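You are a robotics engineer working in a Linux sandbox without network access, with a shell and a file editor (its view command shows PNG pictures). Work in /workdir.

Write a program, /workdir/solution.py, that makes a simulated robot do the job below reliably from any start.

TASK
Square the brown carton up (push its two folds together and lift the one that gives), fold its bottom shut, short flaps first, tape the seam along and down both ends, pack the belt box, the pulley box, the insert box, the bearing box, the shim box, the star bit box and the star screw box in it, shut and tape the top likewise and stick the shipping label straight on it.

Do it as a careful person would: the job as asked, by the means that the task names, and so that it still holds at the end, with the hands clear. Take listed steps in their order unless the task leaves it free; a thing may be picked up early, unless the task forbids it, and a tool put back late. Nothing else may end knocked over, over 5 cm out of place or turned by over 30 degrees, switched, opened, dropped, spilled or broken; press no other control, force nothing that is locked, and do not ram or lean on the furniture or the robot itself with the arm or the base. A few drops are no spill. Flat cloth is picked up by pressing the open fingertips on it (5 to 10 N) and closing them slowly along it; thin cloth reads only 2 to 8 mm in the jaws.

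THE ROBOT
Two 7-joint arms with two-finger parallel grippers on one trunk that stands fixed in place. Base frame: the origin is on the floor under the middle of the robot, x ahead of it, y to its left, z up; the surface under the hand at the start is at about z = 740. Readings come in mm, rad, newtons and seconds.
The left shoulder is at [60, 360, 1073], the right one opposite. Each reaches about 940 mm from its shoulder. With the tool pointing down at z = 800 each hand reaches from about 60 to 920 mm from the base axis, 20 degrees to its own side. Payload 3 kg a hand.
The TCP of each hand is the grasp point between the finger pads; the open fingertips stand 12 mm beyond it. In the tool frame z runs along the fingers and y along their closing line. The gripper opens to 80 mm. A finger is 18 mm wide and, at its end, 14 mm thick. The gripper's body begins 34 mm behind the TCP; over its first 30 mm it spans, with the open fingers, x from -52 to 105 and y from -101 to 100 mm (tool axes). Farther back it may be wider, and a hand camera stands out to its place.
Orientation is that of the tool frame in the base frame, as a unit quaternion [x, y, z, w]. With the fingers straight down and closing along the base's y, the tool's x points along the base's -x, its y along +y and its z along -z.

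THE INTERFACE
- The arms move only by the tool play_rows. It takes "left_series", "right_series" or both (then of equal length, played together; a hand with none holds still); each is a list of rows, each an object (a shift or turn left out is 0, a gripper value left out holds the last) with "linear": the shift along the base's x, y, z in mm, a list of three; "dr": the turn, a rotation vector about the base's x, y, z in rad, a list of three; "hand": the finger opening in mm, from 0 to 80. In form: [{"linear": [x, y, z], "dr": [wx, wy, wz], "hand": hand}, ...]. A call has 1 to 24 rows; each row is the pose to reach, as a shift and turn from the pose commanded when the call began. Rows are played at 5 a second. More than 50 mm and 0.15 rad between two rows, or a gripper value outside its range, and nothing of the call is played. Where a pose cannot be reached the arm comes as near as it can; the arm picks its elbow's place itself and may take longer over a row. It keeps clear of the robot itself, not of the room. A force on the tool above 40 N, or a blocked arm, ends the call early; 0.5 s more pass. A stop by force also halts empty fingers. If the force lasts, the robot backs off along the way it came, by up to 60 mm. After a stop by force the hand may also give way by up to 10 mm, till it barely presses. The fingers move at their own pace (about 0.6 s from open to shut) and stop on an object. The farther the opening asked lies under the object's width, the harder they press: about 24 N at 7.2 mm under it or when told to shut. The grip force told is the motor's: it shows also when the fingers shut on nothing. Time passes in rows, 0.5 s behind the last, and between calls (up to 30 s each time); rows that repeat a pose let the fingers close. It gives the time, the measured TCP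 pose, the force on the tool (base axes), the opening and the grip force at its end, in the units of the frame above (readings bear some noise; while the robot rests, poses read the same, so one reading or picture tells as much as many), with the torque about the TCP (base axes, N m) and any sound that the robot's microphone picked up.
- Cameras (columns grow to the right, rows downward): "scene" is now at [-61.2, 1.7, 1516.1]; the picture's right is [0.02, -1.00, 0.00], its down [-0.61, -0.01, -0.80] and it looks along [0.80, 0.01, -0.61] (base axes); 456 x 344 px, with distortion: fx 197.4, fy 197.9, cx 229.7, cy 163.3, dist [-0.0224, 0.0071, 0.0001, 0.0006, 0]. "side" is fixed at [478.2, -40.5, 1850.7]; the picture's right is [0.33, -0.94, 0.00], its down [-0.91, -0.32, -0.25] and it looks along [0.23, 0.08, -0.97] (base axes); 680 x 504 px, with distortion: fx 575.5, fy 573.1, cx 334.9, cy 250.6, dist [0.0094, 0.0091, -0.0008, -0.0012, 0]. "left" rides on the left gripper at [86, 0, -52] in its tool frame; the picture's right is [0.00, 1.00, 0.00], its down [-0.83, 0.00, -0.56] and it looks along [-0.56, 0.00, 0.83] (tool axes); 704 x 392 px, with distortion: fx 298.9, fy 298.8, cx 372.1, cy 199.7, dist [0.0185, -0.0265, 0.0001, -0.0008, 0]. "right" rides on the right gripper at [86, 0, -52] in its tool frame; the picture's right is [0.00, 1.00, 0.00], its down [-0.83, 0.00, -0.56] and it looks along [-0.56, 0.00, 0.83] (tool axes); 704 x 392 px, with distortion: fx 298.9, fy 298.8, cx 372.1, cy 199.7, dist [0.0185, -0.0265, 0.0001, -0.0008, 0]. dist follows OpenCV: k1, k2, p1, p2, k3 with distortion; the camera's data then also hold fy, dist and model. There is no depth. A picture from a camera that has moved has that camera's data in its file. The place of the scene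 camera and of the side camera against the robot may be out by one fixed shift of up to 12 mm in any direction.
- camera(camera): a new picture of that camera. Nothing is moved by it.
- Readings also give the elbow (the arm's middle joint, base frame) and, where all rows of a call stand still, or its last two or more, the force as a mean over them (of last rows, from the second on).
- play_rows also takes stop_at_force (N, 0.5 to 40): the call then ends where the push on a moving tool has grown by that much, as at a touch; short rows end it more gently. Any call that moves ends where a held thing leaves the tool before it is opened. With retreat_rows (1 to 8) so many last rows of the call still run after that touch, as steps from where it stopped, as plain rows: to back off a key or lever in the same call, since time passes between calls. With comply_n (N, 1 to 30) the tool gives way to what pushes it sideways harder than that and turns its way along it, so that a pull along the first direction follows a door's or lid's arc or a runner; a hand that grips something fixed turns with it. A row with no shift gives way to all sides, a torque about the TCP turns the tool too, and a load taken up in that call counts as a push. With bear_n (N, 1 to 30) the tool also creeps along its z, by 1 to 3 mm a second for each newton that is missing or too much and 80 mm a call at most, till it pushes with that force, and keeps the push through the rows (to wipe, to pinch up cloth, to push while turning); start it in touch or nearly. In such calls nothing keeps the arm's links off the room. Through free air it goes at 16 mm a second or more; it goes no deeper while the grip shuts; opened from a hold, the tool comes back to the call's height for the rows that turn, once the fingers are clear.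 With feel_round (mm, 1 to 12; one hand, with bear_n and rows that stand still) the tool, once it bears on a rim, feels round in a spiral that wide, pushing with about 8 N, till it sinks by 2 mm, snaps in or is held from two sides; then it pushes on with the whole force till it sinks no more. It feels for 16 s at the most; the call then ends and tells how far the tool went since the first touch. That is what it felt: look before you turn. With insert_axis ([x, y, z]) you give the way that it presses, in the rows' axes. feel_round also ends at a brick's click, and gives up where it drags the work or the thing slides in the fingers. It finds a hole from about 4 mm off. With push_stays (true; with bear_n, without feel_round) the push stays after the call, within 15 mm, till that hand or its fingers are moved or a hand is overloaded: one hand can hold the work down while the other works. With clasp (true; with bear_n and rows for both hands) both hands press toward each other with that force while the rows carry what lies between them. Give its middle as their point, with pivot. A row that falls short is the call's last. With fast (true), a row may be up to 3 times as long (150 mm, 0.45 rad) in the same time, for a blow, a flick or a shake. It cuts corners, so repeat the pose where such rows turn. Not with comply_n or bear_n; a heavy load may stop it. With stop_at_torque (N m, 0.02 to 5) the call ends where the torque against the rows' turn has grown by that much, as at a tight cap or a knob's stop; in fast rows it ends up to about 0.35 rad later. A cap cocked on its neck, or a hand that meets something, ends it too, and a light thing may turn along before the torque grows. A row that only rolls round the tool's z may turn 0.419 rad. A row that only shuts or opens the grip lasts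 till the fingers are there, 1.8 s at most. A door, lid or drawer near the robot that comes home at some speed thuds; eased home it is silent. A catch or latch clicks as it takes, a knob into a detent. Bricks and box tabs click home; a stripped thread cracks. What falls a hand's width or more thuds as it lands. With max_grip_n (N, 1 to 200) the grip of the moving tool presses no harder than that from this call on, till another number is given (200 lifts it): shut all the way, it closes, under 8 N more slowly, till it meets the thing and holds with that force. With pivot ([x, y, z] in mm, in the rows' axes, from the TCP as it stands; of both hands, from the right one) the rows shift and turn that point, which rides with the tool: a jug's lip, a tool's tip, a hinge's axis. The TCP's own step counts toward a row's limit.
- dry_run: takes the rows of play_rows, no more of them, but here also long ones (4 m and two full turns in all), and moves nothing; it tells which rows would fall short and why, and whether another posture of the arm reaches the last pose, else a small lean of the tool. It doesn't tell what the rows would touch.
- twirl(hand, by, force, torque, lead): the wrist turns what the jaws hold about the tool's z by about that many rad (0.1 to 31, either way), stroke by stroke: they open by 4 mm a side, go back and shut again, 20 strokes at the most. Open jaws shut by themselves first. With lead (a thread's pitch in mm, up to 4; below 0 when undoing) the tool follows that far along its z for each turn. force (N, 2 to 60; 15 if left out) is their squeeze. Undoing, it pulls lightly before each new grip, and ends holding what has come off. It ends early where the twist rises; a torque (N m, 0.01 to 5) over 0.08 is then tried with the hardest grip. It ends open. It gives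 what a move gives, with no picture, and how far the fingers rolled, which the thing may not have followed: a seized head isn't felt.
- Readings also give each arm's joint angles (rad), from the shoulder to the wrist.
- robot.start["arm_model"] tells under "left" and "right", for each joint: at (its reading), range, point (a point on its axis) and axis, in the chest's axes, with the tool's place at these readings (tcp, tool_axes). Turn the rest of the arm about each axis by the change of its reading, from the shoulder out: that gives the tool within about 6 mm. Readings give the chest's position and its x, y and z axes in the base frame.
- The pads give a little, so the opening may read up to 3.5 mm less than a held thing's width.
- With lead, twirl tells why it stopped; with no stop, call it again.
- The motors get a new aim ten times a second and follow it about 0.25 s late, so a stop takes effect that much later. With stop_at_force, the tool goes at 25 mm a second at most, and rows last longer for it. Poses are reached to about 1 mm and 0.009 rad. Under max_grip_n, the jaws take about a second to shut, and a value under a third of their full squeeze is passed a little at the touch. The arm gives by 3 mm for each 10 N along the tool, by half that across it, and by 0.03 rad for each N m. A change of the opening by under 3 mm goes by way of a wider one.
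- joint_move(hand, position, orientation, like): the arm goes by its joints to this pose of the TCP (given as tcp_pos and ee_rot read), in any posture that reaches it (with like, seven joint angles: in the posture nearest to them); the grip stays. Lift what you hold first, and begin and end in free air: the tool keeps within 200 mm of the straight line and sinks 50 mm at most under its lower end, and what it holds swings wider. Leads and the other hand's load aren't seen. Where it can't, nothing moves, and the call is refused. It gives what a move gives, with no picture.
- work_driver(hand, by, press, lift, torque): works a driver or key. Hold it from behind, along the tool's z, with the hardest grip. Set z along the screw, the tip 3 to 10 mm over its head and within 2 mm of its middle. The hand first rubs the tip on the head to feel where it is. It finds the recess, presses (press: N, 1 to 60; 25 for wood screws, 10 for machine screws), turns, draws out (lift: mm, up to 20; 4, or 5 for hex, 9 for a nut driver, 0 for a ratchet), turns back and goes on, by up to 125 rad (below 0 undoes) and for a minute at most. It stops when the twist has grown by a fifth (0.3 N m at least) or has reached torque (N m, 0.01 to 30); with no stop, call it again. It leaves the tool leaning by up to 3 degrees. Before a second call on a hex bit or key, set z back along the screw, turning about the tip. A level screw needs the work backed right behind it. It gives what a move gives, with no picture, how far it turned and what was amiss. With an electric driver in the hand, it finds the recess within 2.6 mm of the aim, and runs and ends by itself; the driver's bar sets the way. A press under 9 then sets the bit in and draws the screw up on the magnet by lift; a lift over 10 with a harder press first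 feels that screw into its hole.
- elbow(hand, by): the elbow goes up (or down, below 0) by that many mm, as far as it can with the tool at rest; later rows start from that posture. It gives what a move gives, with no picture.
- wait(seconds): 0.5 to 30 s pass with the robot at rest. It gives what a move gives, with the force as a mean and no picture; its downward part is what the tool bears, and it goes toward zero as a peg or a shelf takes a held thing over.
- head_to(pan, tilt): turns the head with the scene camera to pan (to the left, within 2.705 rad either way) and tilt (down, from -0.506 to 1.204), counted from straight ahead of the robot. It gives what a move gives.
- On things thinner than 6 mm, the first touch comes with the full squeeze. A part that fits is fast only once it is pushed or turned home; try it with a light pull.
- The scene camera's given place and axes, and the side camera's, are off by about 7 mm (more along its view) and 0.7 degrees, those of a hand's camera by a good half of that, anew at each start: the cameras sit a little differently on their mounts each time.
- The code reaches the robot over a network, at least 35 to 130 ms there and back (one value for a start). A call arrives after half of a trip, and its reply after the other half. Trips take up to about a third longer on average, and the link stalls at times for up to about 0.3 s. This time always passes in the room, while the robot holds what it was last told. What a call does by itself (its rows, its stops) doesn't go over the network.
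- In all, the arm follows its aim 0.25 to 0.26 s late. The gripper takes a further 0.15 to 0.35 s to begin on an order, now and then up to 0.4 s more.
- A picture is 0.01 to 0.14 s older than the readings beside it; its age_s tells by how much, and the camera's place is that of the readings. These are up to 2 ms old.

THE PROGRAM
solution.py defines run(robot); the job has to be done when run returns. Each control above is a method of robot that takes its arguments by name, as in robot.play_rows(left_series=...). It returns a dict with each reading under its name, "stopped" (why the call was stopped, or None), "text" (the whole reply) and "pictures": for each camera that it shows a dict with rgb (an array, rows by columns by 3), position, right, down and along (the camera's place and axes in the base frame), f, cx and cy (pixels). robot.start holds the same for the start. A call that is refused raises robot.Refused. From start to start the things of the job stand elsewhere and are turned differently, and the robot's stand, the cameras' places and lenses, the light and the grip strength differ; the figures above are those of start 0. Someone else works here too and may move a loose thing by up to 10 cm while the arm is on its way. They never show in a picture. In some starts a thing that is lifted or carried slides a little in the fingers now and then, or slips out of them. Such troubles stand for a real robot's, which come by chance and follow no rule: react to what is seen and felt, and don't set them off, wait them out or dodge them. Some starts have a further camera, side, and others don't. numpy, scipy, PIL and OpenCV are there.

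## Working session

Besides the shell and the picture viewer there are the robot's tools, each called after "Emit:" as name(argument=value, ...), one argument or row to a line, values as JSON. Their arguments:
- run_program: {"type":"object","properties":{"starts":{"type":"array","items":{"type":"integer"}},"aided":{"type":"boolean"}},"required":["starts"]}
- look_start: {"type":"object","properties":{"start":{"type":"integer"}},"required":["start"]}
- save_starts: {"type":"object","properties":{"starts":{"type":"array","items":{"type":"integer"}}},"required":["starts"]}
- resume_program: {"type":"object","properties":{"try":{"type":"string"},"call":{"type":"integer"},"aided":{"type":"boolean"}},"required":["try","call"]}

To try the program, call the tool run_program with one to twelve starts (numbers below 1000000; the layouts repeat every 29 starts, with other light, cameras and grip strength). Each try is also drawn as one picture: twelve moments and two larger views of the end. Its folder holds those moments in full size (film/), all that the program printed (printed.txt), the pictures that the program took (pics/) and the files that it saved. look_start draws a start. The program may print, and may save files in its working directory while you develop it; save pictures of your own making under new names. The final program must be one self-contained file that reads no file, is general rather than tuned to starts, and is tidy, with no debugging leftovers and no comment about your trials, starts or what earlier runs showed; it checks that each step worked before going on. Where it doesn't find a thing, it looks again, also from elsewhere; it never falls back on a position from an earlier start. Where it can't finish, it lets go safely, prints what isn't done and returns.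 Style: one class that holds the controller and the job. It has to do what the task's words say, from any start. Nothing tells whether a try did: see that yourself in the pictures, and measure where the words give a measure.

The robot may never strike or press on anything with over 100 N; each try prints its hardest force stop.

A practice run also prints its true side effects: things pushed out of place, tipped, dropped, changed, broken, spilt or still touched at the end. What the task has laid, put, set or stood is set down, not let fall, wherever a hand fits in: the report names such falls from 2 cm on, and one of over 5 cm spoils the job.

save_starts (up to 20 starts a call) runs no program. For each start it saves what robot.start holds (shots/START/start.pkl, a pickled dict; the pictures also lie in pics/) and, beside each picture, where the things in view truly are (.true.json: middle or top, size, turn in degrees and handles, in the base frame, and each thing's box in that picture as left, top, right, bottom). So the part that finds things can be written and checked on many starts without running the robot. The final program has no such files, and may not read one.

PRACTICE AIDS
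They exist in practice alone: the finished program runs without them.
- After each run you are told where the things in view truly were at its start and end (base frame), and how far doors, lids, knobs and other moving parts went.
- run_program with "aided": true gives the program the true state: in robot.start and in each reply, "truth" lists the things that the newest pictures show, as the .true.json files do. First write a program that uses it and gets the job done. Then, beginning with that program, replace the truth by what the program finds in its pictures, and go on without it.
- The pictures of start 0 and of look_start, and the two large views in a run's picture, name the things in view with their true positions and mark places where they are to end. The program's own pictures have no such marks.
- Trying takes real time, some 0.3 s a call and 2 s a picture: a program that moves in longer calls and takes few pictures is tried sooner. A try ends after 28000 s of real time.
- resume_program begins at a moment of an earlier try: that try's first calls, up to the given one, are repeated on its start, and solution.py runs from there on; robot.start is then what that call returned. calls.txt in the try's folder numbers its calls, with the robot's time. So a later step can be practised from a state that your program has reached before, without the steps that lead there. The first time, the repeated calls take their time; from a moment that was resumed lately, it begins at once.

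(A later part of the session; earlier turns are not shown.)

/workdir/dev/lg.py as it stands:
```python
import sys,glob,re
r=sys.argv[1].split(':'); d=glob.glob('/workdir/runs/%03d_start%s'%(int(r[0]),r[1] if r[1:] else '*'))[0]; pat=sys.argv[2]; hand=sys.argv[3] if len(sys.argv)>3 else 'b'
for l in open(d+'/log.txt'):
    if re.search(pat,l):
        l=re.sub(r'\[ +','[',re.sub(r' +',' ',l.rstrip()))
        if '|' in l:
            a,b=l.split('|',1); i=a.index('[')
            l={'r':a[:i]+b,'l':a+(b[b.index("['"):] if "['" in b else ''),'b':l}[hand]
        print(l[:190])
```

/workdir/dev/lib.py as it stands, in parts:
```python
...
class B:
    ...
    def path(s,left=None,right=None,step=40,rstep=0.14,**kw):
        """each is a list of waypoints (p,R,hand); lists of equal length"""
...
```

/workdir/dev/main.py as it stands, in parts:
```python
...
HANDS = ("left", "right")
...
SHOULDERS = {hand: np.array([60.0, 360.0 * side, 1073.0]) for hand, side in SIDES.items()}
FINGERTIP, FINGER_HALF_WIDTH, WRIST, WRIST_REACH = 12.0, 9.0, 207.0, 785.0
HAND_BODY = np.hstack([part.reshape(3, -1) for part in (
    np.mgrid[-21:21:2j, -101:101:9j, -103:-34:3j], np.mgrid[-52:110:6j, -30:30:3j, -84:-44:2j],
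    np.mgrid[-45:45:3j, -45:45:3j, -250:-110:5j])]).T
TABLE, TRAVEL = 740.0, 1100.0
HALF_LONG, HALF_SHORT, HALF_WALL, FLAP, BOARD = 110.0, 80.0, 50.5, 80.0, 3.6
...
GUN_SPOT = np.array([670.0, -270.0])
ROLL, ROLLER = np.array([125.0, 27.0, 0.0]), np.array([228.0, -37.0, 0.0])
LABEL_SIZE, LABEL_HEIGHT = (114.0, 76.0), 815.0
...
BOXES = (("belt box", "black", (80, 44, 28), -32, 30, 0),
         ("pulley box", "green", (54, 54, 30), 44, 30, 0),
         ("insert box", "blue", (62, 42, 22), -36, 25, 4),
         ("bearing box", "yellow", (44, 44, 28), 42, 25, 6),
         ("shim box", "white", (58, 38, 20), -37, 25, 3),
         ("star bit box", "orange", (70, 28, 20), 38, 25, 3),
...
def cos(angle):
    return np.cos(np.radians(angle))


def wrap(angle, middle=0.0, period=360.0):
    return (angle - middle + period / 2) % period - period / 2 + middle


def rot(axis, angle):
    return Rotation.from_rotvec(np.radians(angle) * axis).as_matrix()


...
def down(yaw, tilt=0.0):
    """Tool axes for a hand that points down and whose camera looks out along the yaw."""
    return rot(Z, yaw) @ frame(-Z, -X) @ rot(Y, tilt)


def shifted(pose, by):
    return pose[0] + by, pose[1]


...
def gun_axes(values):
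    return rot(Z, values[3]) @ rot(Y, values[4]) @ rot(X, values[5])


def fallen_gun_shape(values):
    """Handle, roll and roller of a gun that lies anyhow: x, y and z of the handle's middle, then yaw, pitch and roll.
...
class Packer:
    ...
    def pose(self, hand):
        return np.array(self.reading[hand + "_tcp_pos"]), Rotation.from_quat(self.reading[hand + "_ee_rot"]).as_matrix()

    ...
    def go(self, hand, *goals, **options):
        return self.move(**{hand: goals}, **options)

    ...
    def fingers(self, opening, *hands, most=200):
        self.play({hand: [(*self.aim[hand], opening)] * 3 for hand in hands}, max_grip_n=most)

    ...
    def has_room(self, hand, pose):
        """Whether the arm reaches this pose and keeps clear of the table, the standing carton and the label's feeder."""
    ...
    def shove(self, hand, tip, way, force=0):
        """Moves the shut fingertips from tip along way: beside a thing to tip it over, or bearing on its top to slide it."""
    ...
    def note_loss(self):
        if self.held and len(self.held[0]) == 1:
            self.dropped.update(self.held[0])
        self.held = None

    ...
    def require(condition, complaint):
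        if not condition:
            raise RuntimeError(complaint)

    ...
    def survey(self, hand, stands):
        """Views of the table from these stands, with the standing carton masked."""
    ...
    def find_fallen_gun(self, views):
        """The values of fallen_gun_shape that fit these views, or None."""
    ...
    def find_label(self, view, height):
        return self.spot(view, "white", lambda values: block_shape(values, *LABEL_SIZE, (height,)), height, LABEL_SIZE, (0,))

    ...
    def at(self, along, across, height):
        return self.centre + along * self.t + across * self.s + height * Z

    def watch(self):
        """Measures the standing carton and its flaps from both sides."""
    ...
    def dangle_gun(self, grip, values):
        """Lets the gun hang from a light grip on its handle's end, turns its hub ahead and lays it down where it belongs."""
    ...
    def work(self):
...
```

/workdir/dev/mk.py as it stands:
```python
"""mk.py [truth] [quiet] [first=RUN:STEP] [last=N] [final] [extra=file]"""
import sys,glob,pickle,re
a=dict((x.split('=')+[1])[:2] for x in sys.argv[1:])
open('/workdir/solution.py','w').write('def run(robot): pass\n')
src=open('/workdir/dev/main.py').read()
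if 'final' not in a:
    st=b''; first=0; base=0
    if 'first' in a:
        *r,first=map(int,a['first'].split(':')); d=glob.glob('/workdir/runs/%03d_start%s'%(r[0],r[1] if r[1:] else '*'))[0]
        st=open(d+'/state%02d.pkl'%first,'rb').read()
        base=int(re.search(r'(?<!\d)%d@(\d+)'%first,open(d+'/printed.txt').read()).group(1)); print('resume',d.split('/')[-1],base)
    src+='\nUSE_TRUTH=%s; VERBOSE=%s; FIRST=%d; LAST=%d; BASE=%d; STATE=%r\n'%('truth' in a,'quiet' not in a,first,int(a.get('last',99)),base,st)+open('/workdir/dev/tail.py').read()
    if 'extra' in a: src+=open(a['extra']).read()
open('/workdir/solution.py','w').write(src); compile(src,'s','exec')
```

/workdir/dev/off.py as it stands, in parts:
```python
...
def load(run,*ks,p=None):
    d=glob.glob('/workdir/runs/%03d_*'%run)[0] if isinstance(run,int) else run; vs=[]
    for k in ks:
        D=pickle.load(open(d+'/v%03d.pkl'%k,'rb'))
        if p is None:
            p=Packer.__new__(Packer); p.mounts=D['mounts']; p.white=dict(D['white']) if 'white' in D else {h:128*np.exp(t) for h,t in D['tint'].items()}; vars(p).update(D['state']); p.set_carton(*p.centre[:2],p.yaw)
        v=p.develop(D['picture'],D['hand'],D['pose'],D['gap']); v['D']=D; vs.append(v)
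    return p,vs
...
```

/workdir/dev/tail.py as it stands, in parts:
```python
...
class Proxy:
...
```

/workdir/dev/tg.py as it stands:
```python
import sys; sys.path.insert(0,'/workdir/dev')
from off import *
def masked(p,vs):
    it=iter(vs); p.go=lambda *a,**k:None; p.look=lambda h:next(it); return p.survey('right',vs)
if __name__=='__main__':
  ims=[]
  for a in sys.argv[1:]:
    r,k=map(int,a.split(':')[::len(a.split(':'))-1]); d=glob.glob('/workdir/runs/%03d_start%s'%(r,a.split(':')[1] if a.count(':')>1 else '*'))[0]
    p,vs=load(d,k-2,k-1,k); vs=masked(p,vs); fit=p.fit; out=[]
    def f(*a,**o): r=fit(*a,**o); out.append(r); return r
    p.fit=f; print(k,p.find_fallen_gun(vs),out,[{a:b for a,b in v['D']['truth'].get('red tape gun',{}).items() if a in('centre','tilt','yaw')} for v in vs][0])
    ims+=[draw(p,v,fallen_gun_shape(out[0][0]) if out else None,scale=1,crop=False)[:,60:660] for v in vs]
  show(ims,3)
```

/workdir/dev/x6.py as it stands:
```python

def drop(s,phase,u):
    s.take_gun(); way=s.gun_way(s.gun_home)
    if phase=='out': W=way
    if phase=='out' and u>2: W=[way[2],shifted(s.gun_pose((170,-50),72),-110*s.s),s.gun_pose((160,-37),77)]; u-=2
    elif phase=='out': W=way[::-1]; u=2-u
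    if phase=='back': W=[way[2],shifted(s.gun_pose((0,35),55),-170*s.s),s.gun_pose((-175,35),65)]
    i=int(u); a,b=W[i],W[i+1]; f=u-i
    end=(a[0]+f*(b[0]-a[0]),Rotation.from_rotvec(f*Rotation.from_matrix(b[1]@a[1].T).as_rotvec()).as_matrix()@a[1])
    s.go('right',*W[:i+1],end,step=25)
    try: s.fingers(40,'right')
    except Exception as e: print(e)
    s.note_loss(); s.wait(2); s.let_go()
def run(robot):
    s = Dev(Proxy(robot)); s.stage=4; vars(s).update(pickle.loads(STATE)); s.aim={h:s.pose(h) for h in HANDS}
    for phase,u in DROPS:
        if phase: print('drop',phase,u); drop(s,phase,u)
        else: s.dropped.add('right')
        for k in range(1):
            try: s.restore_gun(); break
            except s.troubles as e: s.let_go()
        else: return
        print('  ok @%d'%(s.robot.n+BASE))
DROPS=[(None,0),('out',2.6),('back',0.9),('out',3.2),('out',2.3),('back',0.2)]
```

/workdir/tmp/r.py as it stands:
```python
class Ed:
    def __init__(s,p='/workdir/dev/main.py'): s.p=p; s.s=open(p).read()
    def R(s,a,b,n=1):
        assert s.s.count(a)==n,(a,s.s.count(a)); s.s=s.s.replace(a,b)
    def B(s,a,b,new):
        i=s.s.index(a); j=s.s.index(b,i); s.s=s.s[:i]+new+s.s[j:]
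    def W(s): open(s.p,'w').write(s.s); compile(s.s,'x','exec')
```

View /workdir/tmp/m.png

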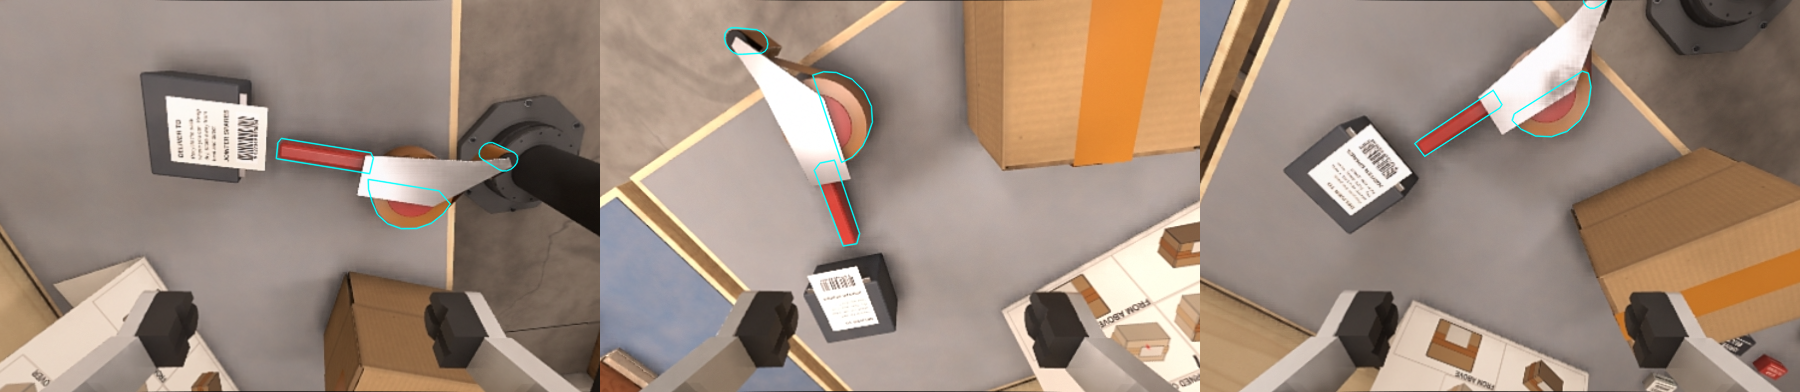

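```bash
cd /workdir; cat > tmp/e.py <<'E'
from r import Ed
e=Ed()
e.B('    def restore_gun(','    def dangle_gun(','''    def tail_grip(self, tail, yaw):
        """A grip on the end of the gun's handle for which the arm has room, or None."""
        grips = ((tail, down(wrap(yaw + turn, 80), tilt))
                 for tilt in (0, 15, -15, 30, -30, 45) for turn in (0, 180) if abs(wrap(yaw + turn - 80)) < 125)
        return next((grip for grip in grips if self.has_room("right", grip)), None)

    def restore_gun(self):
        """Brings a gun that has slipped out of the fingers back to where it lay, hub up."""
        if "right" not in self.dropped:
            return
        stands = [(np.array(place, float), down(yaw, 10), 80) for place, yaw in
                  (((740, -400, 1100), 80), ((680, -200, 1100), -30), ((680, -300, 1120), 40))]
        for _ in range(7):
            views = self.survey("right", stands)
            values, self.feeder = self.find_fallen_gun(views), self.find_label(views[0], LABEL_HEIGHT)
            self.require(values is not None, "the fallen tape gun was not found")
            home = np.linalg.norm(values[:2] - self.gun_home[:2]) < 35 and abs(wrap(values[3] - self.gun_home[2])) < 20
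            if home and gun_axes(values)[2, 2] > 0.9:
                self.dropped.remove("right")
                self.watch()
                return
            self.move_fallen_gun(values)
        raise RuntimeError("the fallen tape gun could not be put right")

    def move_fallen_gun(self, values):
        """Tips the gun over if it stands on edge; else picks it up, or slides it to where there is room for that."""
        ahead, _, hub = gun_axes(values).T
        roll, tail = values[:3] + gun_axes(values) @ ROLL, values[:3] - 48 * ahead
        along, across, _ = (roll - self.centre) @ rot(Z, self.yaw)
        behind = along > HALF_LONG and across > -120
        drag = np.r_[(self.at(210, -155, 0)[:2] if behind else GUN_SPOT + (55 * ahead[0], 0)) - roll[:2], 0]
        grip = self.tail_grip(tail, values[3])
        if abs(hub[2]) < 0.7:
            push = np.r_[-hub[:2], 0] / np.linalg.norm(hub[:2])
            self.shove("right", roll + 30 * Z - 60 * push, 85 * push)
        elif grip and np.linalg.norm(drag) < 130 and not behind:
            self.dangle_gun(grip, values)
        elif np.linalg.norm(drag) > 35:
            self.shove("right", roll + 28 * Z, drag, 14)
        else:
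            tails = {turn: roll + rot(Z, turn) @ (tail - roll) for size in range(5, 90, 5) for turn in (size, -size)}
            turn = next((turn for turn in tails if self.tail_grip(tails[turn], values[3] + turn)), 0)
            self.require(turn, "the hand has no room at the fallen tape gun")
            way = tails[int(np.clip(turn + 5 * np.sign(turn), -35, 35))] - tail
            push = way / np.linalg.norm(way)
            self.shove("right", tail + 22 * ahead - 48 * push, 0.9 * way + 25 * push)

''')
e.W()
E
PYTHONPATH=tmp python3 tmp/e.py; python3 dev/mk.py quiet first=92:30:5 extra=dev/x6.py
```

```text
resume 092_start30 210
```

Emit:
resume_program(
  try="092_start30",
  call=232,
  aided=true,
)

```text
start 30: the program ran to its end; ended at 569 s after 86 calls; force stops 0; side effects: none; picture: runs/098_start30/film.png
truly, at the start (base frame, mm): brown carton middle [668.0, 97.0, 742.0], turned -91.0 degrees; belt box middle [726.0, 313.0, 754.0], turned -77.0 degrees; brown carton inside top [623.0, 98.0, 823.0], turned -91.0 degrees; pulley box middle [816.0, 326.0, 755.0], turned -87.0 degrees; insert box middle [619.0, 280.0, 751.0], turned -105.0 degrees; bearing box middle [601.0, 445.0, 754.0], turned -100.0 degrees; shim box middle [912.0, 330.0, 750.0], turned -75.0 degrees; star bit box middle [831.0, 425.0, 750.0], turned -91.0 degrees; star screw box middle [720.0, 464.0, 751.0], turned -80.0 degrees; shipping label middle [852.0, -417.0, 815.0], turned -106.0 degrees; brown carton back wall middle [666.0, -63.0, 751.0], turned to 178.0 degrees (shut 90.0, open 0.0); brown carton back top flap middle [758.0, -63.0, 751.0], turned to 0.0 degrees (shut 90.0, open 0.0); red tape gun middle [744.0, -241.0, 769.0],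 turned 2.0 degrees; brown carton back bottom flap middle [575.0, -62.0, 751.0], turned to 0.0 degrees (shut 90.0, open 0.0); brown carton left bottom flap middle [581.0, 128.0, 748.0], turned to 0.0 degrees (shut 90.0, open 0.0); brown carton front top flap middle [759.0, 96.0, 742.0], turned to 0.0 degrees (shut 90.0, open 0.0)
truly, at the end (base frame, mm): brown carton middle [618.0, -82.0, 871.0], turned -22.0 degrees; belt box middle [726.0, 313.0, 754.0], turned -77.0 degrees; brown carton inside top [649.0, -6.0, 916.0], turned -22.0 degrees; pulley box middle [816.0, 326.0, 755.0], turned -87.0 degrees; insert box middle [619.0, 280.0, 751.0], turned -105.0 degrees; bearing box middle [601.0, 445.0, 754.0], turned -100.0 degrees; shim box middle [912.0, 330.0, 750.0], turned -75.0 degrees; star bit box middle [831.0, 425.0, 750.0], turned -91.0 degrees; star screw box middle [720.0, 464.0, 751.0], turned -80.0 degrees; shipping label middle [852.0, -417.0, 815.0], turned -106.0 degrees; brown carton front bottom flap middle [633.0, -44.0, 922.0], turned to 90.0 degrees (shut 90.0, open 0.0); red tape gun middle [650.0, -242.0, 769.0], turned -156.0 degrees; brown carton left bottom flap middle [583.0, 20.0, 918.0], turned to 89.7 degrees (shut 90.0, open 0.0); brown carton back bottom flap middle [665.0, 31.0, 922.0], turned to 90.0 degrees (shut 90.0, open 0.0); brown carton back wall middle [681.0, 69.0, 871.0], turned to 90.4 degrees (shut 90.0, open 0.0); brown carton left wall middle [546.0, 36.0, 871.0], turned to 89.6 degrees (shut 90.0, open 0.0)
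truly, parts that move: brown carton back wall turns from 90 (shut) to 0 (open) degrees: 178 at the start, 90.4 to 178 on the way, 90.4 at the end; brown carton back top flap turns from 90 (shut) to 0 (open) degrees: 0 at the start, 0 to 0 on the way, 0 at the end; brown carton back bottom flap turns from 90 (shut) to 0 (open) degrees: 0 at the start, 0 to 90 on the way, 90 at the end; brown carton left bottom flap turns from 90 (shut) to 0 (open) degrees: 0 at the start, 0 to 89.7 on the way, 89.7 at the end; brown carton front top flap turns from 90 (shut) to 0 (open) degrees: 0 at the start, 0 to 1 on the way, 0.7 at the end; brown carton front bottom flap turns from 90 (shut) to 0 (open) degrees: 90 at the start, 90 to 90 on the way, 90 at the end; brown carton right bottom flap turns from 90 (shut) to 0 (open) degrees: 89.7 at the start, 89.7 to 89.7 on the way, 89.7 at the end; brown carton left wall turns from 90 (shut) to 0 (open) degrees: 89.6 at the start, 89.6 to 89.6 on the way, 89.6 at the end
   gun v32 [ 554.9 -257.7  771.3    8.7   -1.2   -2.3] ([638.0, -228.0, 769.0], 8.0, 0) #219
   gun v35 [ 664.6 -257.8  770.2    2.7   -1.1   -1.3] ([752.0, -237.0, 769.0], 2.0, 0) #238
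  ok @244
drop out 2.6
   gun v43 [ 746.2 -120.4  766.2  205.5   -3.2    1.4] ([674.0, -174.0, 769.0], -156.0, 0) #276
   gun v46 [ 723.5 -189.9  769.7  204.4   -0.8    0.2] ([650.0, -242.0, 769.0], -156.0, 0) #294
  gun FAIL what fell lies out of reach [('restore_gun', 955), ('move_fallen_gun', 979), ('shove', 339)] #294
```

```bash
cd /workdir; cat > tmp/e.py <<'E'
from r import Ed
e=Ed()
e.B('    def has_room(','    def shove(','''    def in_the_way(self, points, margin=15):
        """Whether any of these points comes near the standing carton or the label's feeder."""
        along, across, height = np.abs((points - self.centre) @ rot(Z, self.yaw)).T
        wide = margin + np.clip(height - self.hinge + 10, 0, 70) * (min(self.flaps) < -10)
        meets = (along < HALF_LONG + wide) & (across < HALF_SHORT + wide) & (height < self.hinge + 15 + FLAP * cos(self.flaps).max())
        if self.feeder is not None:
            meets |= (np.abs(points[:, :2] - self.feeder[:2]).max(axis=1) < 60 + margin) & (height < LABEL_HEIGHT + 8)
        return meets.any()

    def has_room(self, hand, pose):
        """Whether the arm reaches this pose without meeting anything."""
        position, axes = pose
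        wrist = position - WRIST * axes[:, 2]
        arm = SHOULDERS[hand] - wrist
        forearm = wrist + np.linspace(0, 0.4, 6)[:, None, None] * arm + ((0, -70, -50), (0, 0, -80), (0, 70, -50))
        body = np.r_[position + HAND_BODY @ axes.T, forearm.reshape(-1, 3)]
        return np.linalg.norm(arm) < WRIST_REACH - 5 and body[:, 2].min() > TABLE + 10 and not self.in_the_way(body)

''')
e.B('    def tail_grip(','    def restore_gun(','''    def tail_grip(self, tail, yaw):
        """A grip on the end of the gun's handle for which the arm has room, also over the gun's head, or None."""
        grips = ((tail, down(wrap(yaw + turn, 80), tilt))
                 for tilt in (0, 15, -15, 30, -30, 45) for turn in (0, 180) if abs(wrap(yaw + turn - 80)) < 125)
        lift = rot(Z, yaw) @ (175, 0, 300)
        return next((grip for grip in grips if self.has_room("right", grip) and self.has_room("right", shifted(grip, lift))), None)

''')
e.B('    def move_fallen_gun(','    def dangle_gun(','''    def move_fallen_gun(self, values):
        """Tips the gun over if it stands on edge; else picks it up, or slides it to where there is room for that."""
        ahead, _, hub = gun_axes(values).T
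        roll, tail = values[:3] + gun_axes(values) @ ROLL, values[:3] - 48 * ahead
        along, across, _ = (roll - self.centre) @ rot(Z, self.yaw)
        grip = self.tail_grip(tail, values[3])
        if abs(hub[2]) < 0.7:
            push = np.r_[-hub[:2], 0] / np.linalg.norm(hub[:2])
            self.shove("right", roll + 30 * Z - 60 * push, 85 * push)
        elif along > HALF_LONG and across > -110:
            self.shove("right", roll + 28 * Z, self.at(along, -150, roll[2]) - roll, 14)
        elif grip:
            self.dangle_gun(grip, values)
        else:
            parts = fallen_gun_shape(values).reshape(-1, 3)
            ways = sorted(np.mgrid[590:800:15, -450:-190:15, 0:1].reshape(3, -1).T - roll * (1, 1, 0), key=np.linalg.norm)
            way = next((way for way in ways if not self.in_the_way(parts + way)
                        and all(self.tail_grip(tail + way + 10 * slack, values[3]) for slack in (X, -X, Y, -Y))), None)
            self.require(way is not None, "the hand has no room at the fallen tape gun")
            self.shove("right", roll + 28 * Z, way, 14)

''')
e.W()
E
PYTHONPATH=tmp python3 tmp/e.py; cat > tmp/t.py <<'E'
import sys,time; sys.path.insert(0,'/workdir/dev')
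from off import *
p,vs=load(97,41); out=[]
p.shove=lambda h,t,w,f=0: out.append(np.round(w[:2]).astype(int).tolist()); p.dangle_gun=lambda g,v: out.append('D')
for f in ((845,-380),(757,-399),(724,-432)):
  p.feeder=np.array(f); out.clear(); t=time.time()
  for yaw in range(0,360,30):
    A=rot(Z,yaw); v=np.r_[np.array([650,-240,768])-A@ROLL,yaw,0,0]
    try: p.move_fallen_gun(v)
    except RuntimeError: out.append('X')
  print(f,out,round(time.time()-t,1))
E
python3 tmp/t.py; python3 dev/mk.py quiet first=92:30:5 extra=dev/x6.py
```

```text
(845, -380) ['D', 'D', 'D', [-30, -15], [0, -150], [-30, 30], [-60, -60], [60, -60], [-45, -90], [-45, -75], [-30, -60], 'D'] 0.4
(757, -399) ['D', 'D', 'D', [-30, -75], [-45, -165], 'X', 'D', [105, -30], [-45, -90], [-45, -75], [-30, -60], 'D'] 0.3
(724, -432) ['D', 'D', [-45, 0], [-60, -120], 'X', [-60, 45], 'D', [60, -60], [-45, -90], [-45, -75], [-30, -60], 'D'] 0.3
resume 092_start30 210
```

Emit:
resume_program(
  try="092_start30",
  call=232,
  aided=true,
)

```text
start 30: the program ran to its end; ended at 575 s after 90 calls; force stops 0; side effects: none; picture: runs/099_start30/film.png
truly, at the start (base frame, mm): brown carton middle [668.0, 97.0, 742.0], turned -91.0 degrees; belt box middle [726.0, 313.0, 754.0], turned -77.0 degrees; brown carton inside top [623.0, 98.0, 823.0], turned -91.0 degrees; pulley box middle [816.0, 326.0, 755.0], turned -87.0 degrees; insert box middle [619.0, 280.0, 751.0], turned -105.0 degrees; bearing box middle [601.0, 445.0, 754.0], turned -100.0 degrees; shim box middle [912.0, 330.0, 750.0], turned -75.0 degrees; star bit box middle [831.0, 425.0, 750.0], turned -91.0 degrees; star screw box middle [720.0, 464.0, 751.0], turned -80.0 degrees; shipping label middle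 [852.0, -417.0, 815.0], turned -106.0 degrees; brown carton back wall middle [666.0, -63.0, 751.0], turned to 178.0 degrees (shut 90.0, open 0.0); brown carton back top flap middle [758.0, -63.0, 751.0], turned to 0.0 degrees (shut 90.0, open 0.0); red tape gun middle [744.0, -241.0, 769.0], turned 2.0 degrees; brown carton back bottom flap middle [575.0, -62.0, 751.0], turned to 0.0 degrees (shut 90.0, open 0.0); brown carton left bottom flap middle [581.0, 128.0, 748.0], turned to 0.0 degrees (shut 90.0, open 0.0); brown carton front top flap middle [759.0, 96.0, 742.0], turned to 0.0 degrees (shut 90.0, open 0.0)
truly, at the end (base frame, mm): brown carton middle [626.0, -91.0, 871.0], turned -22.0 degrees; belt box middle [726.0, 313.0, 754.0], turned -77.0 degrees; brown carton inside top [657.0, -15.0, 916.0], turned -22.0 degrees; pulley box middle [816.0, 326.0, 755.0], turned -87.0 degrees; insert box middle [619.0, 280.0, 751.0], turned -105.0 degrees; bearing box middle [601.0, 445.0, 754.0], turned -100.0 degrees; shim box middle [912.0, 330.0, 750.0], turned -75.0 degrees; star bit box middle [831.0, 425.0, 750.0], turned -91.0 degrees; star screw box middle [720.0, 464.0, 751.0], turned -80.0 degrees; shipping label middle [852.0, -417.0, 815.0], turned -106.0 degrees; brown carton front bottom flap middle [642.0, -53.0, 922.0], turned to 90.0 degrees (shut 90.0, open 0.0); red tape gun middle [737.0, -276.0, 767.0], turned -148.0 degrees; brown carton left bottom flap middle [591.0, 11.0, 918.0], turned to 89.7 degrees (shut 90.0, open 0.0); brown carton back bottom flap middle [673.0, 23.0, 922.0], turned to 90.0 degrees (shut 90.0, open 0.0); brown carton back wall middle [689.0, 61.0, 871.0], turned to 90.4 degrees (shut 90.0, open 0.0); brown carton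 right bottom flap middle [724.0, -42.0, 918.0], turned to 89.7 degrees (shut 90.0, open 0.0)
truly, parts that move: brown carton back wall turns from 90 (shut) to 0 (open) degrees: 178 at the start, 90.4 to 178 on the way, 90.4 at the end; brown carton back top flap turns from 90 (shut) to 0 (open) degrees: 0 at the start, 0 to 0 on the way, 0 at the end; brown carton back bottom flap turns from 90 (shut) to 0 (open) degrees: 0 at the start, 0 to 90 on the way, 90 at the end; brown carton left bottom flap turns from 90 (shut) to 0 (open) degrees: 0 at the start, 0 to 89.7 on the way, 89.7 at the end; brown carton front top flap turns from 90 (shut) to 0 (open) degrees: 0 at the start, -3 to 1 on the way, -1.4 at the end; brown carton front bottom flap turns from 90 (shut) to 0 (open) degrees: 90 at the start, 90 to 90 on the way, 90 at the end; brown carton right bottom flap turns from 90 (shut) to 0 (open) degrees: 89.7 at the start, 89.7 to 89.7 on the way, 89.7 at the end; brown carton left wall turns from 90 (shut) to 0 (open) degrees: 89.6 at the start, 89.6 to 89.6 on the way, 89.6 at the end
   gun v32 [ 554.8 -257.7  771.5    8.7   -1.2   -2.1] ([638.0, -228.0, 769.0], 8.0, 0) #219
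   gun v35 [ 665.  -257.5  769.7  362.6   -1.1   -1.6] ([752.0, -237.0, 769.0], 2.0, 0) #238
  ok @244
drop out 2.6
   gun v43 [ 838.1 -246.4  761.4  211.4   -4.9  185.4] ([754.0, -280.0, 767.0], -148.0, 176) #275
   gun v46 [ 821.2 -242.1  761.1  211.4   -5.1  185.7] ([737.0, -276.0, 767.0], -148.0, 176) #293
  #295 reach:285 ['the right forearm leant on something, up to 46 N']
  #296 reach:286 ['the right forearm leant on something, up to 9 N']
  gun FAIL the fingers did not pass round the gun's handle [('restore_gun', 959), ('move_fallen_gun', 974), ('dangle_gun', 986)] #296
```

```bash
cd /workdir; python3 dev/lg.py 99 'dangle|reach' r | cut -c1-110 | tail -4; ls runs/099*/film; tail -8 runs/099*/calls.txt; python3 - <<'E'
import cv2,glob,numpy as np
fs=sorted(glob.glob('/workdir/runs/099*/film/*'))[-4:-1]
ims=[cv2.imread(f) for f in fs]; print(ims[0].shape)
cv2.imwrite('/workdir/tmp/m.png',np.hstack([cv2.resize(i[100:280,180:420],None,fx=2,fy=2,interpolation=cv2.INTER_CUBIC) for i in ims]))
E
```

```text
254 reach:285 t502  [717.7 -252.7 767.5] F[-0.3 0.3 -0.3] g70.0 Tz0.02
294 dangle_gun:985 t564  [850.6 -224. 805.5] F[0. 0.3 0.9] g60.2 Tz0.03
295 reach:285 t567  [866.5 -214.3 777.8] F[-0.2 0.3 -1. ] g60.2 Tz0.02 ['the right forearm leant on something,
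296 reach:286 t568  [865.6 -216.2 777.9] F[-0.5 -0.4 -0.1] g60.2 Tz-0.01 ['the right forearm leant on somethin
00_421s.png
01_445s.png
02_445s.png
03_468s.png
04_468s.png
05_494s.png
06_494s.png
07_522s.png
08_522s.png
09_551s.png
10_551s.png
11_575s.png
315 560.2 s camera
316 564.3 s play_rows
317 566.9 s play_rows
318 567.7 s play_rows
319 569.1 s play_rows
320 571.1 s play_rows
321 572.0 s joint_move
322 574.7 s joint_move
(400, 640, 3)
```

View /workdir/tmp/m.png

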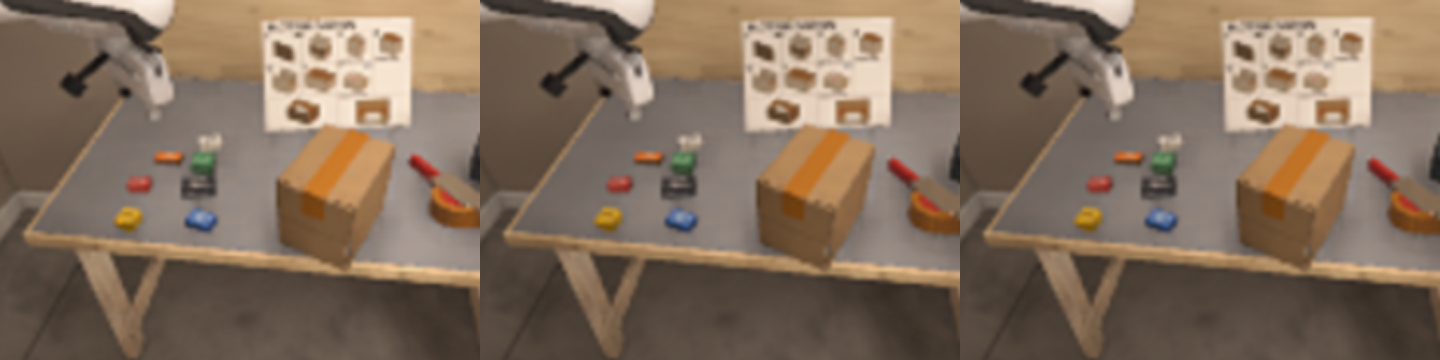

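```bash
cd /workdir; cat > tmp/e.py <<'E'
from r import Ed
e=Ed()
e.R("((0, -70, -50), (0, 0, -80), (0, 70, -50))","((0, -125, -55), (0, 0, -80), (0, 125, -55))")
e.R("for lean in (0, 15, 30, 45) for toward","for lean in (0, 15, 30, 45, 60) for toward")
e.W()
E
PYTHONPATH=tmp python3 tmp/e.py; python3 tmp/t.py; sed -i "s/^DROPS=.*/DROPS=[(None,0),('out',1.3),('out',2.15),('back',0.25),('back',0.9),('out',3.3),('out',2.6)]/" dev/x6.py;  python3 dev/mk.py quiet first=92:30:5 extra=dev/x6.py
```

```text
(845, -380) ['D', 'D', 'D', [-30, -15], [0, -150], 'X', [-60, -60], 'X', [-45, -90], [-45, -75], [-30, -60], 'D'] 0.6
(757, -399) ['D', 'D', 'D', [-30, -75], [-45, -165], 'X', 'X', 'X', [-45, -90], [-45, -75], [-30, -60], 'D'] 0.5
(724, -432) ['D', 'D', [-45, 0], [-60, -120], 'X', [105, -60], [45, -45], [-60, -105], [-45, -90], [-45, -75], [-30, -60], 'D'] 0.5
resume 092_start30 210
```

Emit:
resume_program(
  try="092_start30",
  call=232,
  aided=true,
)

```text
start 30: the program ran to its end; ended at 657 s after 141 calls; force stops 0; side effects: none; picture: runs/100_start30/film.png
truly, at the start (base frame, mm): brown carton middle [668.0, 97.0, 742.0], turned -91.0 degrees; belt box middle [726.0, 313.0, 754.0], turned -77.0 degrees; brown carton inside top [623.0, 98.0, 823.0], turned -91.0 degrees; pulley box middle [816.0, 326.0, 755.0], turned -87.0 degrees; insert box middle [619.0, 280.0, 751.0], turned -105.0 degrees; bearing box middle [601.0, 445.0, 754.0], turned -100.0 degrees; shim box middle [912.0, 330.0, 750.0], turned -75.0 degrees; star bit box middle [831.0, 425.0, 750.0], turned -91.0 degrees; star screw box middle [720.0, 464.0, 751.0], turned -80.0 degrees; shipping label middle [852.0, -417.0, 815.0], turned -106.0 degrees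; brown carton back wall middle [666.0, -63.0, 751.0], turned to 178.0 degrees (shut 90.0, open 0.0); brown carton back top flap middle [758.0, -63.0, 751.0], turned to 0.0 degrees (shut 90.0, open 0.0); red tape gun middle [744.0, -241.0, 769.0], turned 2.0 degrees; brown carton back bottom flap middle [575.0, -62.0, 751.0], turned to 0.0 degrees (shut 90.0, open 0.0); brown carton left bottom flap middle [581.0, 128.0, 748.0], turned to 0.0 degrees (shut 90.0, open 0.0); brown carton front top flap middle [759.0, 96.0, 742.0], turned to 0.0 degrees (shut 90.0, open 0.0)
truly, at the end (base frame, mm): brown carton middle [628.0, -89.0, 871.0], turned -21.0 degrees; belt box middle [726.0, 313.0, 754.0], turned -77.0 degrees; brown carton inside top [657.0, -13.0, 916.0], turned -21.0 degrees; pulley box middle [816.0, 326.0, 755.0], turned -87.0 degrees; insert box middle [619.0, 280.0, 751.0], turned -105.0 degrees; bearing box middle [601.0, 445.0, 754.0], turned -100.0 degrees; shim box middle [912.0, 330.0, 750.0], turned -75.0 degrees; star bit box middle [831.0, 425.0, 750.0], turned -91.0 degrees; star screw box middle [720.0, 464.0, 751.0], turned -80.0 degrees; shipping label middle [852.0, -417.0, 815.0], turned -106.0 degrees; brown carton front bottom flap middle [643.0, -51.0, 922.0], turned to 90.0 degrees (shut 90.0, open 0.0); brown carton left bottom flap middle [591.0, 12.0, 918.0], turned to 89.7 degrees (shut 90.0, open 0.0); brown carton back bottom flap middle [672.0, 25.0, 922.0], turned to 90.0 degrees (shut 90.0, open 0.0); brown carton back wall middle [687.0, 64.0, 871.0], turned to 90.4 degrees (shut 90.0, open 0.0); brown carton left wall middle [553.0, 26.0, 871.0], turned to 89.6 degrees (shut 90.0, open 0.0); brown carton right bottom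 flap middle [724.0, -38.0, 918.0], turned to 89.7 degrees (shut 90.0, open 0.0)
truly, parts that move: brown carton back wall turns from 90 (shut) to 0 (open) degrees: 178 at the start, 90.4 to 178 on the way, 90.4 at the end; brown carton back top flap turns from 90 (shut) to 0 (open) degrees: 0 at the start, 0 to 0 on the way, 0 at the end; brown carton back bottom flap turns from 90 (shut) to 0 (open) degrees: 0 at the start, 0 to 90 on the way, 90 at the end; brown carton left bottom flap turns from 90 (shut) to 0 (open) degrees: 0 at the start, 0 to 89.7 on the way, 89.7 at the end; brown carton front top flap turns from 90 (shut) to 0 (open) degrees: 0 at the start, 0 to 1 on the way, 1 at the end; brown carton front bottom flap turns from 90 (shut) to 0 (open) degrees: 90 at the start, 90 to 90 on the way, 90 at the end; brown carton right bottom flap turns from 90 (shut) to 0 (open) degrees: 89.7 at the start, 89.7 to 89.7 on the way, 89.7 at the end; brown carton left wall turns from 90 (shut) to 0 (open) degrees: 89.6 at the start, 89.6 to 89.6 on the way, 89.6 at the end
   gun v32 [ 554.6 -257.7  771.3    8.7   -1.2   -2.2] ([638.0, -228.0, 769.0], 8.0, 0) #219
   gun v35 [ 664.5 -257.7  769.8  362.5   -1.1   -1.4] ([752.0, -238.0, 769.0], 2.0, 0) #238
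  ok @244
drop out 1.3
   gun v43 [ 569.2 -189.2  768.5  340.2   -2.6   -1.8] ([658.0, -204.0, 769.0], -20.0, 0) #275
   gun v46 [ 568.  -207.4  769.4  340.7   -2.2   -2.5] ([656.0, -221.0, 769.0], -20.0, 0) #293
   gun v49 [ 664.6 -256.7  769.9  361.9   -1.2   -1.5] ([752.0, -237.0, 769.0], 2.0, 0) #312
  ok @318
drop out 2.15
   gun v57 [ 645.6 -160.4  769.6    0.1  -23.6  268.5] ([733.0, -162.0, 789.0], 1.0, 90) #349
  gun FAIL what fell lies out of reach [('restore_gun', 959), ('move_fallen_gun', 970), ('shove', 342)] #349
```

```bash
cd /workdir; cat > tmp/t2.py <<'E'
import sys,time; sys.path.insert(0,'/workdir/dev')
from off import *
p,vs=load(100,55); p.feeder=p.find_label(vs[0],815); print(p.feeder,p.centre,p.yaw,p.flaps)
v=np.array([645.6,-160.4,769.6,0.1,-23.6,268.5]); A=gun_axes(v); roll=v[:3]+A@ROLL; print(roll,v[:3]+A@ROLLER,A[:,2])
push=np.r_[-A[:2,2],0]
for nm,tip in (('a',roll+30*Z-60*push),('b',roll+35*Z-50*push+20*X),('roller',v[:3]+A@ROLLER-50*push),('top',roll+58*Z)):
  r=[]
  for lean in (0,15,30,45,60):
    for toward in range(0,360,30):
      for yaw in (90,45,135,0):
        axes=rot(rot(Z, toward) @ Y, -lean) @ down(yaw); pose=(tip-12*axes[:,2],axes); w=pose[0]-207*axes[:,2]
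        if np.linalg.norm(w-SHOULDERS['right'])<780 and not p.in_the_way(pose[0]+HAND_BODY@axes.T): r.append((lean,toward,yaw,int(p.has_room('right',pose)),np.round(w).astype(int).tolist()))
  print(nm,tip,len(r),sum(x[3] for x in r),r[:4])
E
python3 tmp/t2.py; python3 dev/tg.py 100:57
```

```text
[ 850.7 -413.9  164.     1. ] [653.1 -16.8   0. ] -22.047902324962298 [ 91.9  86.2 108.3  85.4]
[ 771.  -160.9  794.9] [ 839.7 -159.1  894.8] [ 0.  1. -0.]
a [ 771.5 -100.9  824.9] 0 0 []
b [ 791.4 -110.9  829.9] 2 2 [(60, 90, 135, 1, [791, -301, 939]), (60, 90, 0, 1, [791, -301, 939])]
roller [ 840.2 -109.1  894.8] 9 9 [(15, 0, 135, 1, [783, -109, 1106]), (15, 30, 135, 1, [791, -137, 1106]), (15, 60, 135, 1, [812, -158, 1106]), (30, 0, 135, 1, [731, -109, 1084])]
top [ 771.  -160.9  852.9] 19 19 [(15, 120, 90, 1, [799, -210, 1064]), (15, 120, 135, 1, [799, -210, 1064]), (15, 150, 135, 1, [820, -189, 1064]), (30, 90, 90, 1, [771, -270, 1043])]
57 [ 645.6 -160.4  769.6    0.1  -23.5  268.6] [(array([ 645.6, -160.4,  769.6,    0.1,  -23.5,  268.6]), np.float64(0.6985446985446986))] {'centre': [733.0, -162.0, 789.0], 'yaw': 1.0, 'tilt': 90}
```

View /workdir/tmp/m.png

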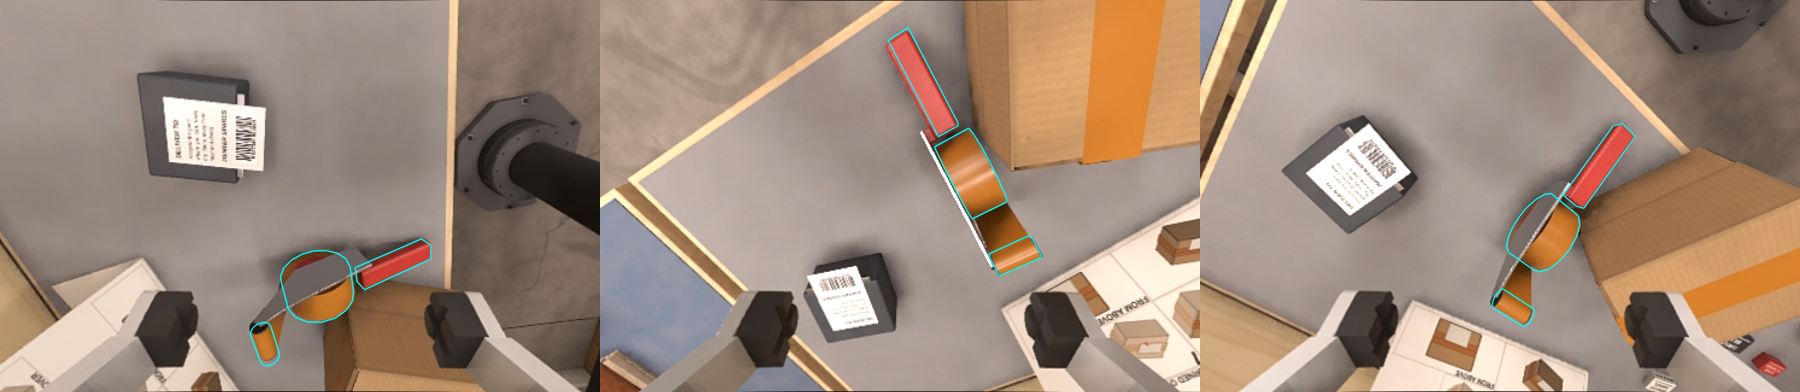

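```bash
cd /workdir; cat > tmp/e.py <<'E'
from r import Ed
e=Ed()
e.R('''            self.shove("right", roll + 30 * Z - 60 * push, 85 * push)''','''            top = max(roll + 30 * Z, values[:3] + gun_axes(values) @ ROLLER - 8 * Z, key=lambda point: point[2])
            self.shove("right", top - 58 * push, (45 + 0.5 * (top[2] - TABLE)) * push)''')
e.W()
E
PYTHONPATH=tmp python3 tmp/e.py; sed -i "s/^DROPS=.*/DROPS=[(None,0),('out',2.15),('back',0.25),('back',0.9),('out',3.3),('out',2.6)]/" dev/x6.py;  python3 dev/mk.py quiet first=92:30:5 extra=dev/x6.py
```

```text
resume 092_start30 210
```

Emit:
resume_program(
  try="092_start30",
  call=232,
  aided=true,
)

```text
start 30: the program ran to its end; ended at 795 s after 215 calls; force stops 0; side effects: none; picture: runs/101_start30/film.png
truly, at the start (base frame, mm): brown carton middle [668.0, 97.0, 742.0], turned -91.0 degrees; belt box middle [726.0, 313.0, 754.0], turned -77.0 degrees; brown carton inside top [623.0, 98.0, 823.0], turned -91.0 degrees; pulley box middle [816.0, 326.0, 755.0], turned -87.0 degrees; insert box middle [619.0, 280.0, 751.0], turned -105.0 degrees; bearing box middle [601.0, 445.0, 754.0], turned -100.0 degrees; shim box middle [912.0, 330.0, 750.0], turned -75.0 degrees; star bit box middle [831.0, 425.0, 750.0], turned -91.0 degrees; star screw box middle [720.0, 464.0, 751.0], turned -80.0 degrees; shipping label middle [852.0, -417.0, 815.0], turned -106.0 degrees; brown carton back wall middle [666.0, -63.0, 751.0], turned to 178.0 degrees (shut 90.0, open 0.0); brown carton back top flap middle [758.0, -63.0, 751.0], turned to 0.0 degrees (shut 90.0, open 0.0); red tape gun middle [744.0, -241.0, 769.0], turned 2.0 degrees; brown carton back bottom flap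 middle [575.0, -62.0, 751.0], turned to 0.0 degrees (shut 90.0, open 0.0); brown carton left bottom flap middle [581.0, 128.0, 748.0], turned to 0.0 degrees (shut 90.0, open 0.0); brown carton front top flap middle [759.0, 96.0, 742.0], turned to 0.0 degrees (shut 90.0, open 0.0)
truly, at the end (base frame, mm): brown carton middle [662.0, 29.0, 871.0], turned -12.0 degrees; belt box middle [726.0, 313.0, 754.0], turned -77.0 degrees; brown carton inside top [679.0, 109.0, 916.0], turned -12.0 degrees; pulley box middle [816.0, 326.0, 755.0], turned -87.0 degrees; insert box middle [619.0, 280.0, 751.0], turned -105.0 degrees; bearing box middle [601.0, 445.0, 754.0], turned -100.0 degrees; shim box middle [912.0, 330.0, 750.0], turned -75.0 degrees; star bit box middle [831.0, 425.0, 750.0], turned -91.0 degrees; star screw box middle [720.0, 464.0, 751.0], turned -80.0 degrees; shipping label middle [852.0, -417.0, 815.0], turned -106.0 degrees; brown carton left bottom flap middle [610.0, 124.0, 918.0], turned to 89.7 degrees (shut 90.0, open 0.0); brown carton back bottom flap middle [689.0, 149.0, 922.0], turned to 90.0 degrees (shut 90.0, open 0.0); brown carton back wall middle [698.0, 189.0, 871.0], turned to 90.4 degrees (shut 90.0, open 0.0); brown carton left wall middle [570.0, 133.0, 871.0], turned to 89.6 degrees (shut 90.0, open 0.0); brown carton front bottom flap middle [670.0, 69.0, 922.0], turned to 90.0 degrees (shut 90.0, open 0.0); brown carton right bottom flap middle [749.0, 94.0, 918.0], turned to 89.7 degrees (shut 90.0, open 0.0)
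truly, parts that move: brown carton back wall turns from 90 (shut) to 0 (open) degrees: 178 at the start, 90.4 to 178 on the way, 90.4 at the end; brown carton back top flap turns from 90 (shut) to 0 (open) degrees: 0 at the start, 0 to 0 on the way, 0 at the end; brown carton back bottom flap turns from 90 (shut) to 0 (open) degrees: 0 at the start, 0 to 90 on the way, 90 at the end; brown carton left bottom flap turns from 90 (shut) to 0 (open) degrees: 0 at the start, 0 to 89.7 on the way, 89.7 at the end; brown carton front top flap turns from 90 (shut) to 0 (open) degrees: 0 at the start, 0 to 1 on the way, 0.1 at the end; brown carton front bottom flap turns from 90 (shut) to 0 (open) degrees: 90 at the start, 90 to 90 on the way, 90 at the end; brown carton right bottom flap turns from 90 (shut) to 0 (open) degrees: 89.7 at the start, 89.7 to 89.7 on the way, 89.7 at the end; brown carton left wall turns from 90 (shut) to 0 (open) degrees: 89.6 at the start, 89.6 to 89.6 on the way, 89.6 at the end
   gun v32 [ 554.9 -257.7  771.3    8.7   -1.3   -2.3] ([638.0, -228.0, 769.0], 8.0, 0) #219
   gun v35 [ 666.  -257.8  770.   362.5   -1.    -1.4] ([753.0, -238.0, 769.0], 2.0, 0) #238
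  ok @244
drop out 2.15
   gun v43 [ 553.7 -287.3  771.5  359.7   -0.9   -3.5] ([641.0, -272.0, 769.0], -1.0, 0) #275
   gun v46 [ 663.1 -257.7  770.     2.7   -1.    -1.2] ([751.0, -237.0, 769.0], 2.0, 0) #294
  ok @300
drop back 0.25
   gun v54 [552.6 -89.9 758.8 351.2  -3.4 177.8] ([726.0, -243.0, 942.0], 2.0, 70) #331
   gun v57 [ 532.4 -138.9  756.   347.5   -3.9  181.2] ([615.0, -175.0, 767.0], -12.0, 174) #349
   gun v60 [ 513.1 -139.3  757.   347.7   -4.1  182.4] ([595.0, -174.0, 767.0], -12.0, 174) #367
   gun v63 [ 659.4 -257.3  770.     2.    -1.1   -1.6] ([747.0, -238.0, 769.0], 2.0, 0) #388
  ok @394
drop back 0.9
  #411 drop:1511 ['heard: thud']
   gun v71 [780.8 -52.6 765.8 169.2  -2.   -3.3] ([724.0, -245.0, 941.0], 2.0, 70) #423
  gun FAIL what fell lies out of reach [('restore_gun', 959), ('move_fallen_gun', 982), ('shove', 342)] #423
```

```bash
cd /workdir; cat > dev/x7.py <<'E'

class G(Dev):
    todo=None
    def take_box(s,name,colour,size,grips):
        r=super().take_box(name,colour,size,grips)
        if DROPS.get(colour):
            across,z,extra=DROPS[colour].pop(0); grip,lean,w=r; side=np.sign([b[3] for b in BOXES if b[1]==colour][0])
            ax=down(s.yaw-90*side,lean); print('drop',colour,across,z)
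            s.go('left',shifted(grip,55*Z),(s.at(-60,300,830),down(-90 if side>0 else -30,lean)),(s.at(-60,300,830),ax),(s.at(0,240,z),ax),(s.at(0,across,z),down(s.yaw-90*side,lean+extra)))
            try: s.fingers(80,'left')
            except Exception as e: print(e)
            s.note_loss(); raise RuntimeError('dropped')
        return r
    def shows_in_carton(s,colour):
        r=super().shows_in_carton(colour); print('   in carton',r); return r
    def pack(s,*a):
        super().pack(*a); print('   stacks',np.array([s.stacks[1],s.stacks[-1]])-744)
def run(robot):
    p = G(Proxy(robot)); vars(p).update(pickle.loads(STATE)); p.aim={h:p.pose(h) for h in HANDS}; p.work(); p.watch()
DROPS=dict(black=[(240,950,20),(175,950,20)],green=[(175,950,0),(240,950,20)],blue=[(240,950,20),(150,950,0)],yellow=[(200,950,20)],white=[(240,950,20),(200,950,25)],orange=[(240,950,20)],red=[(110,950,0)])
E
python3 dev/mk.py quiet first=88:30:7 last=13 extra=dev/x7.py
```

```text
resume 088_start30 269
```

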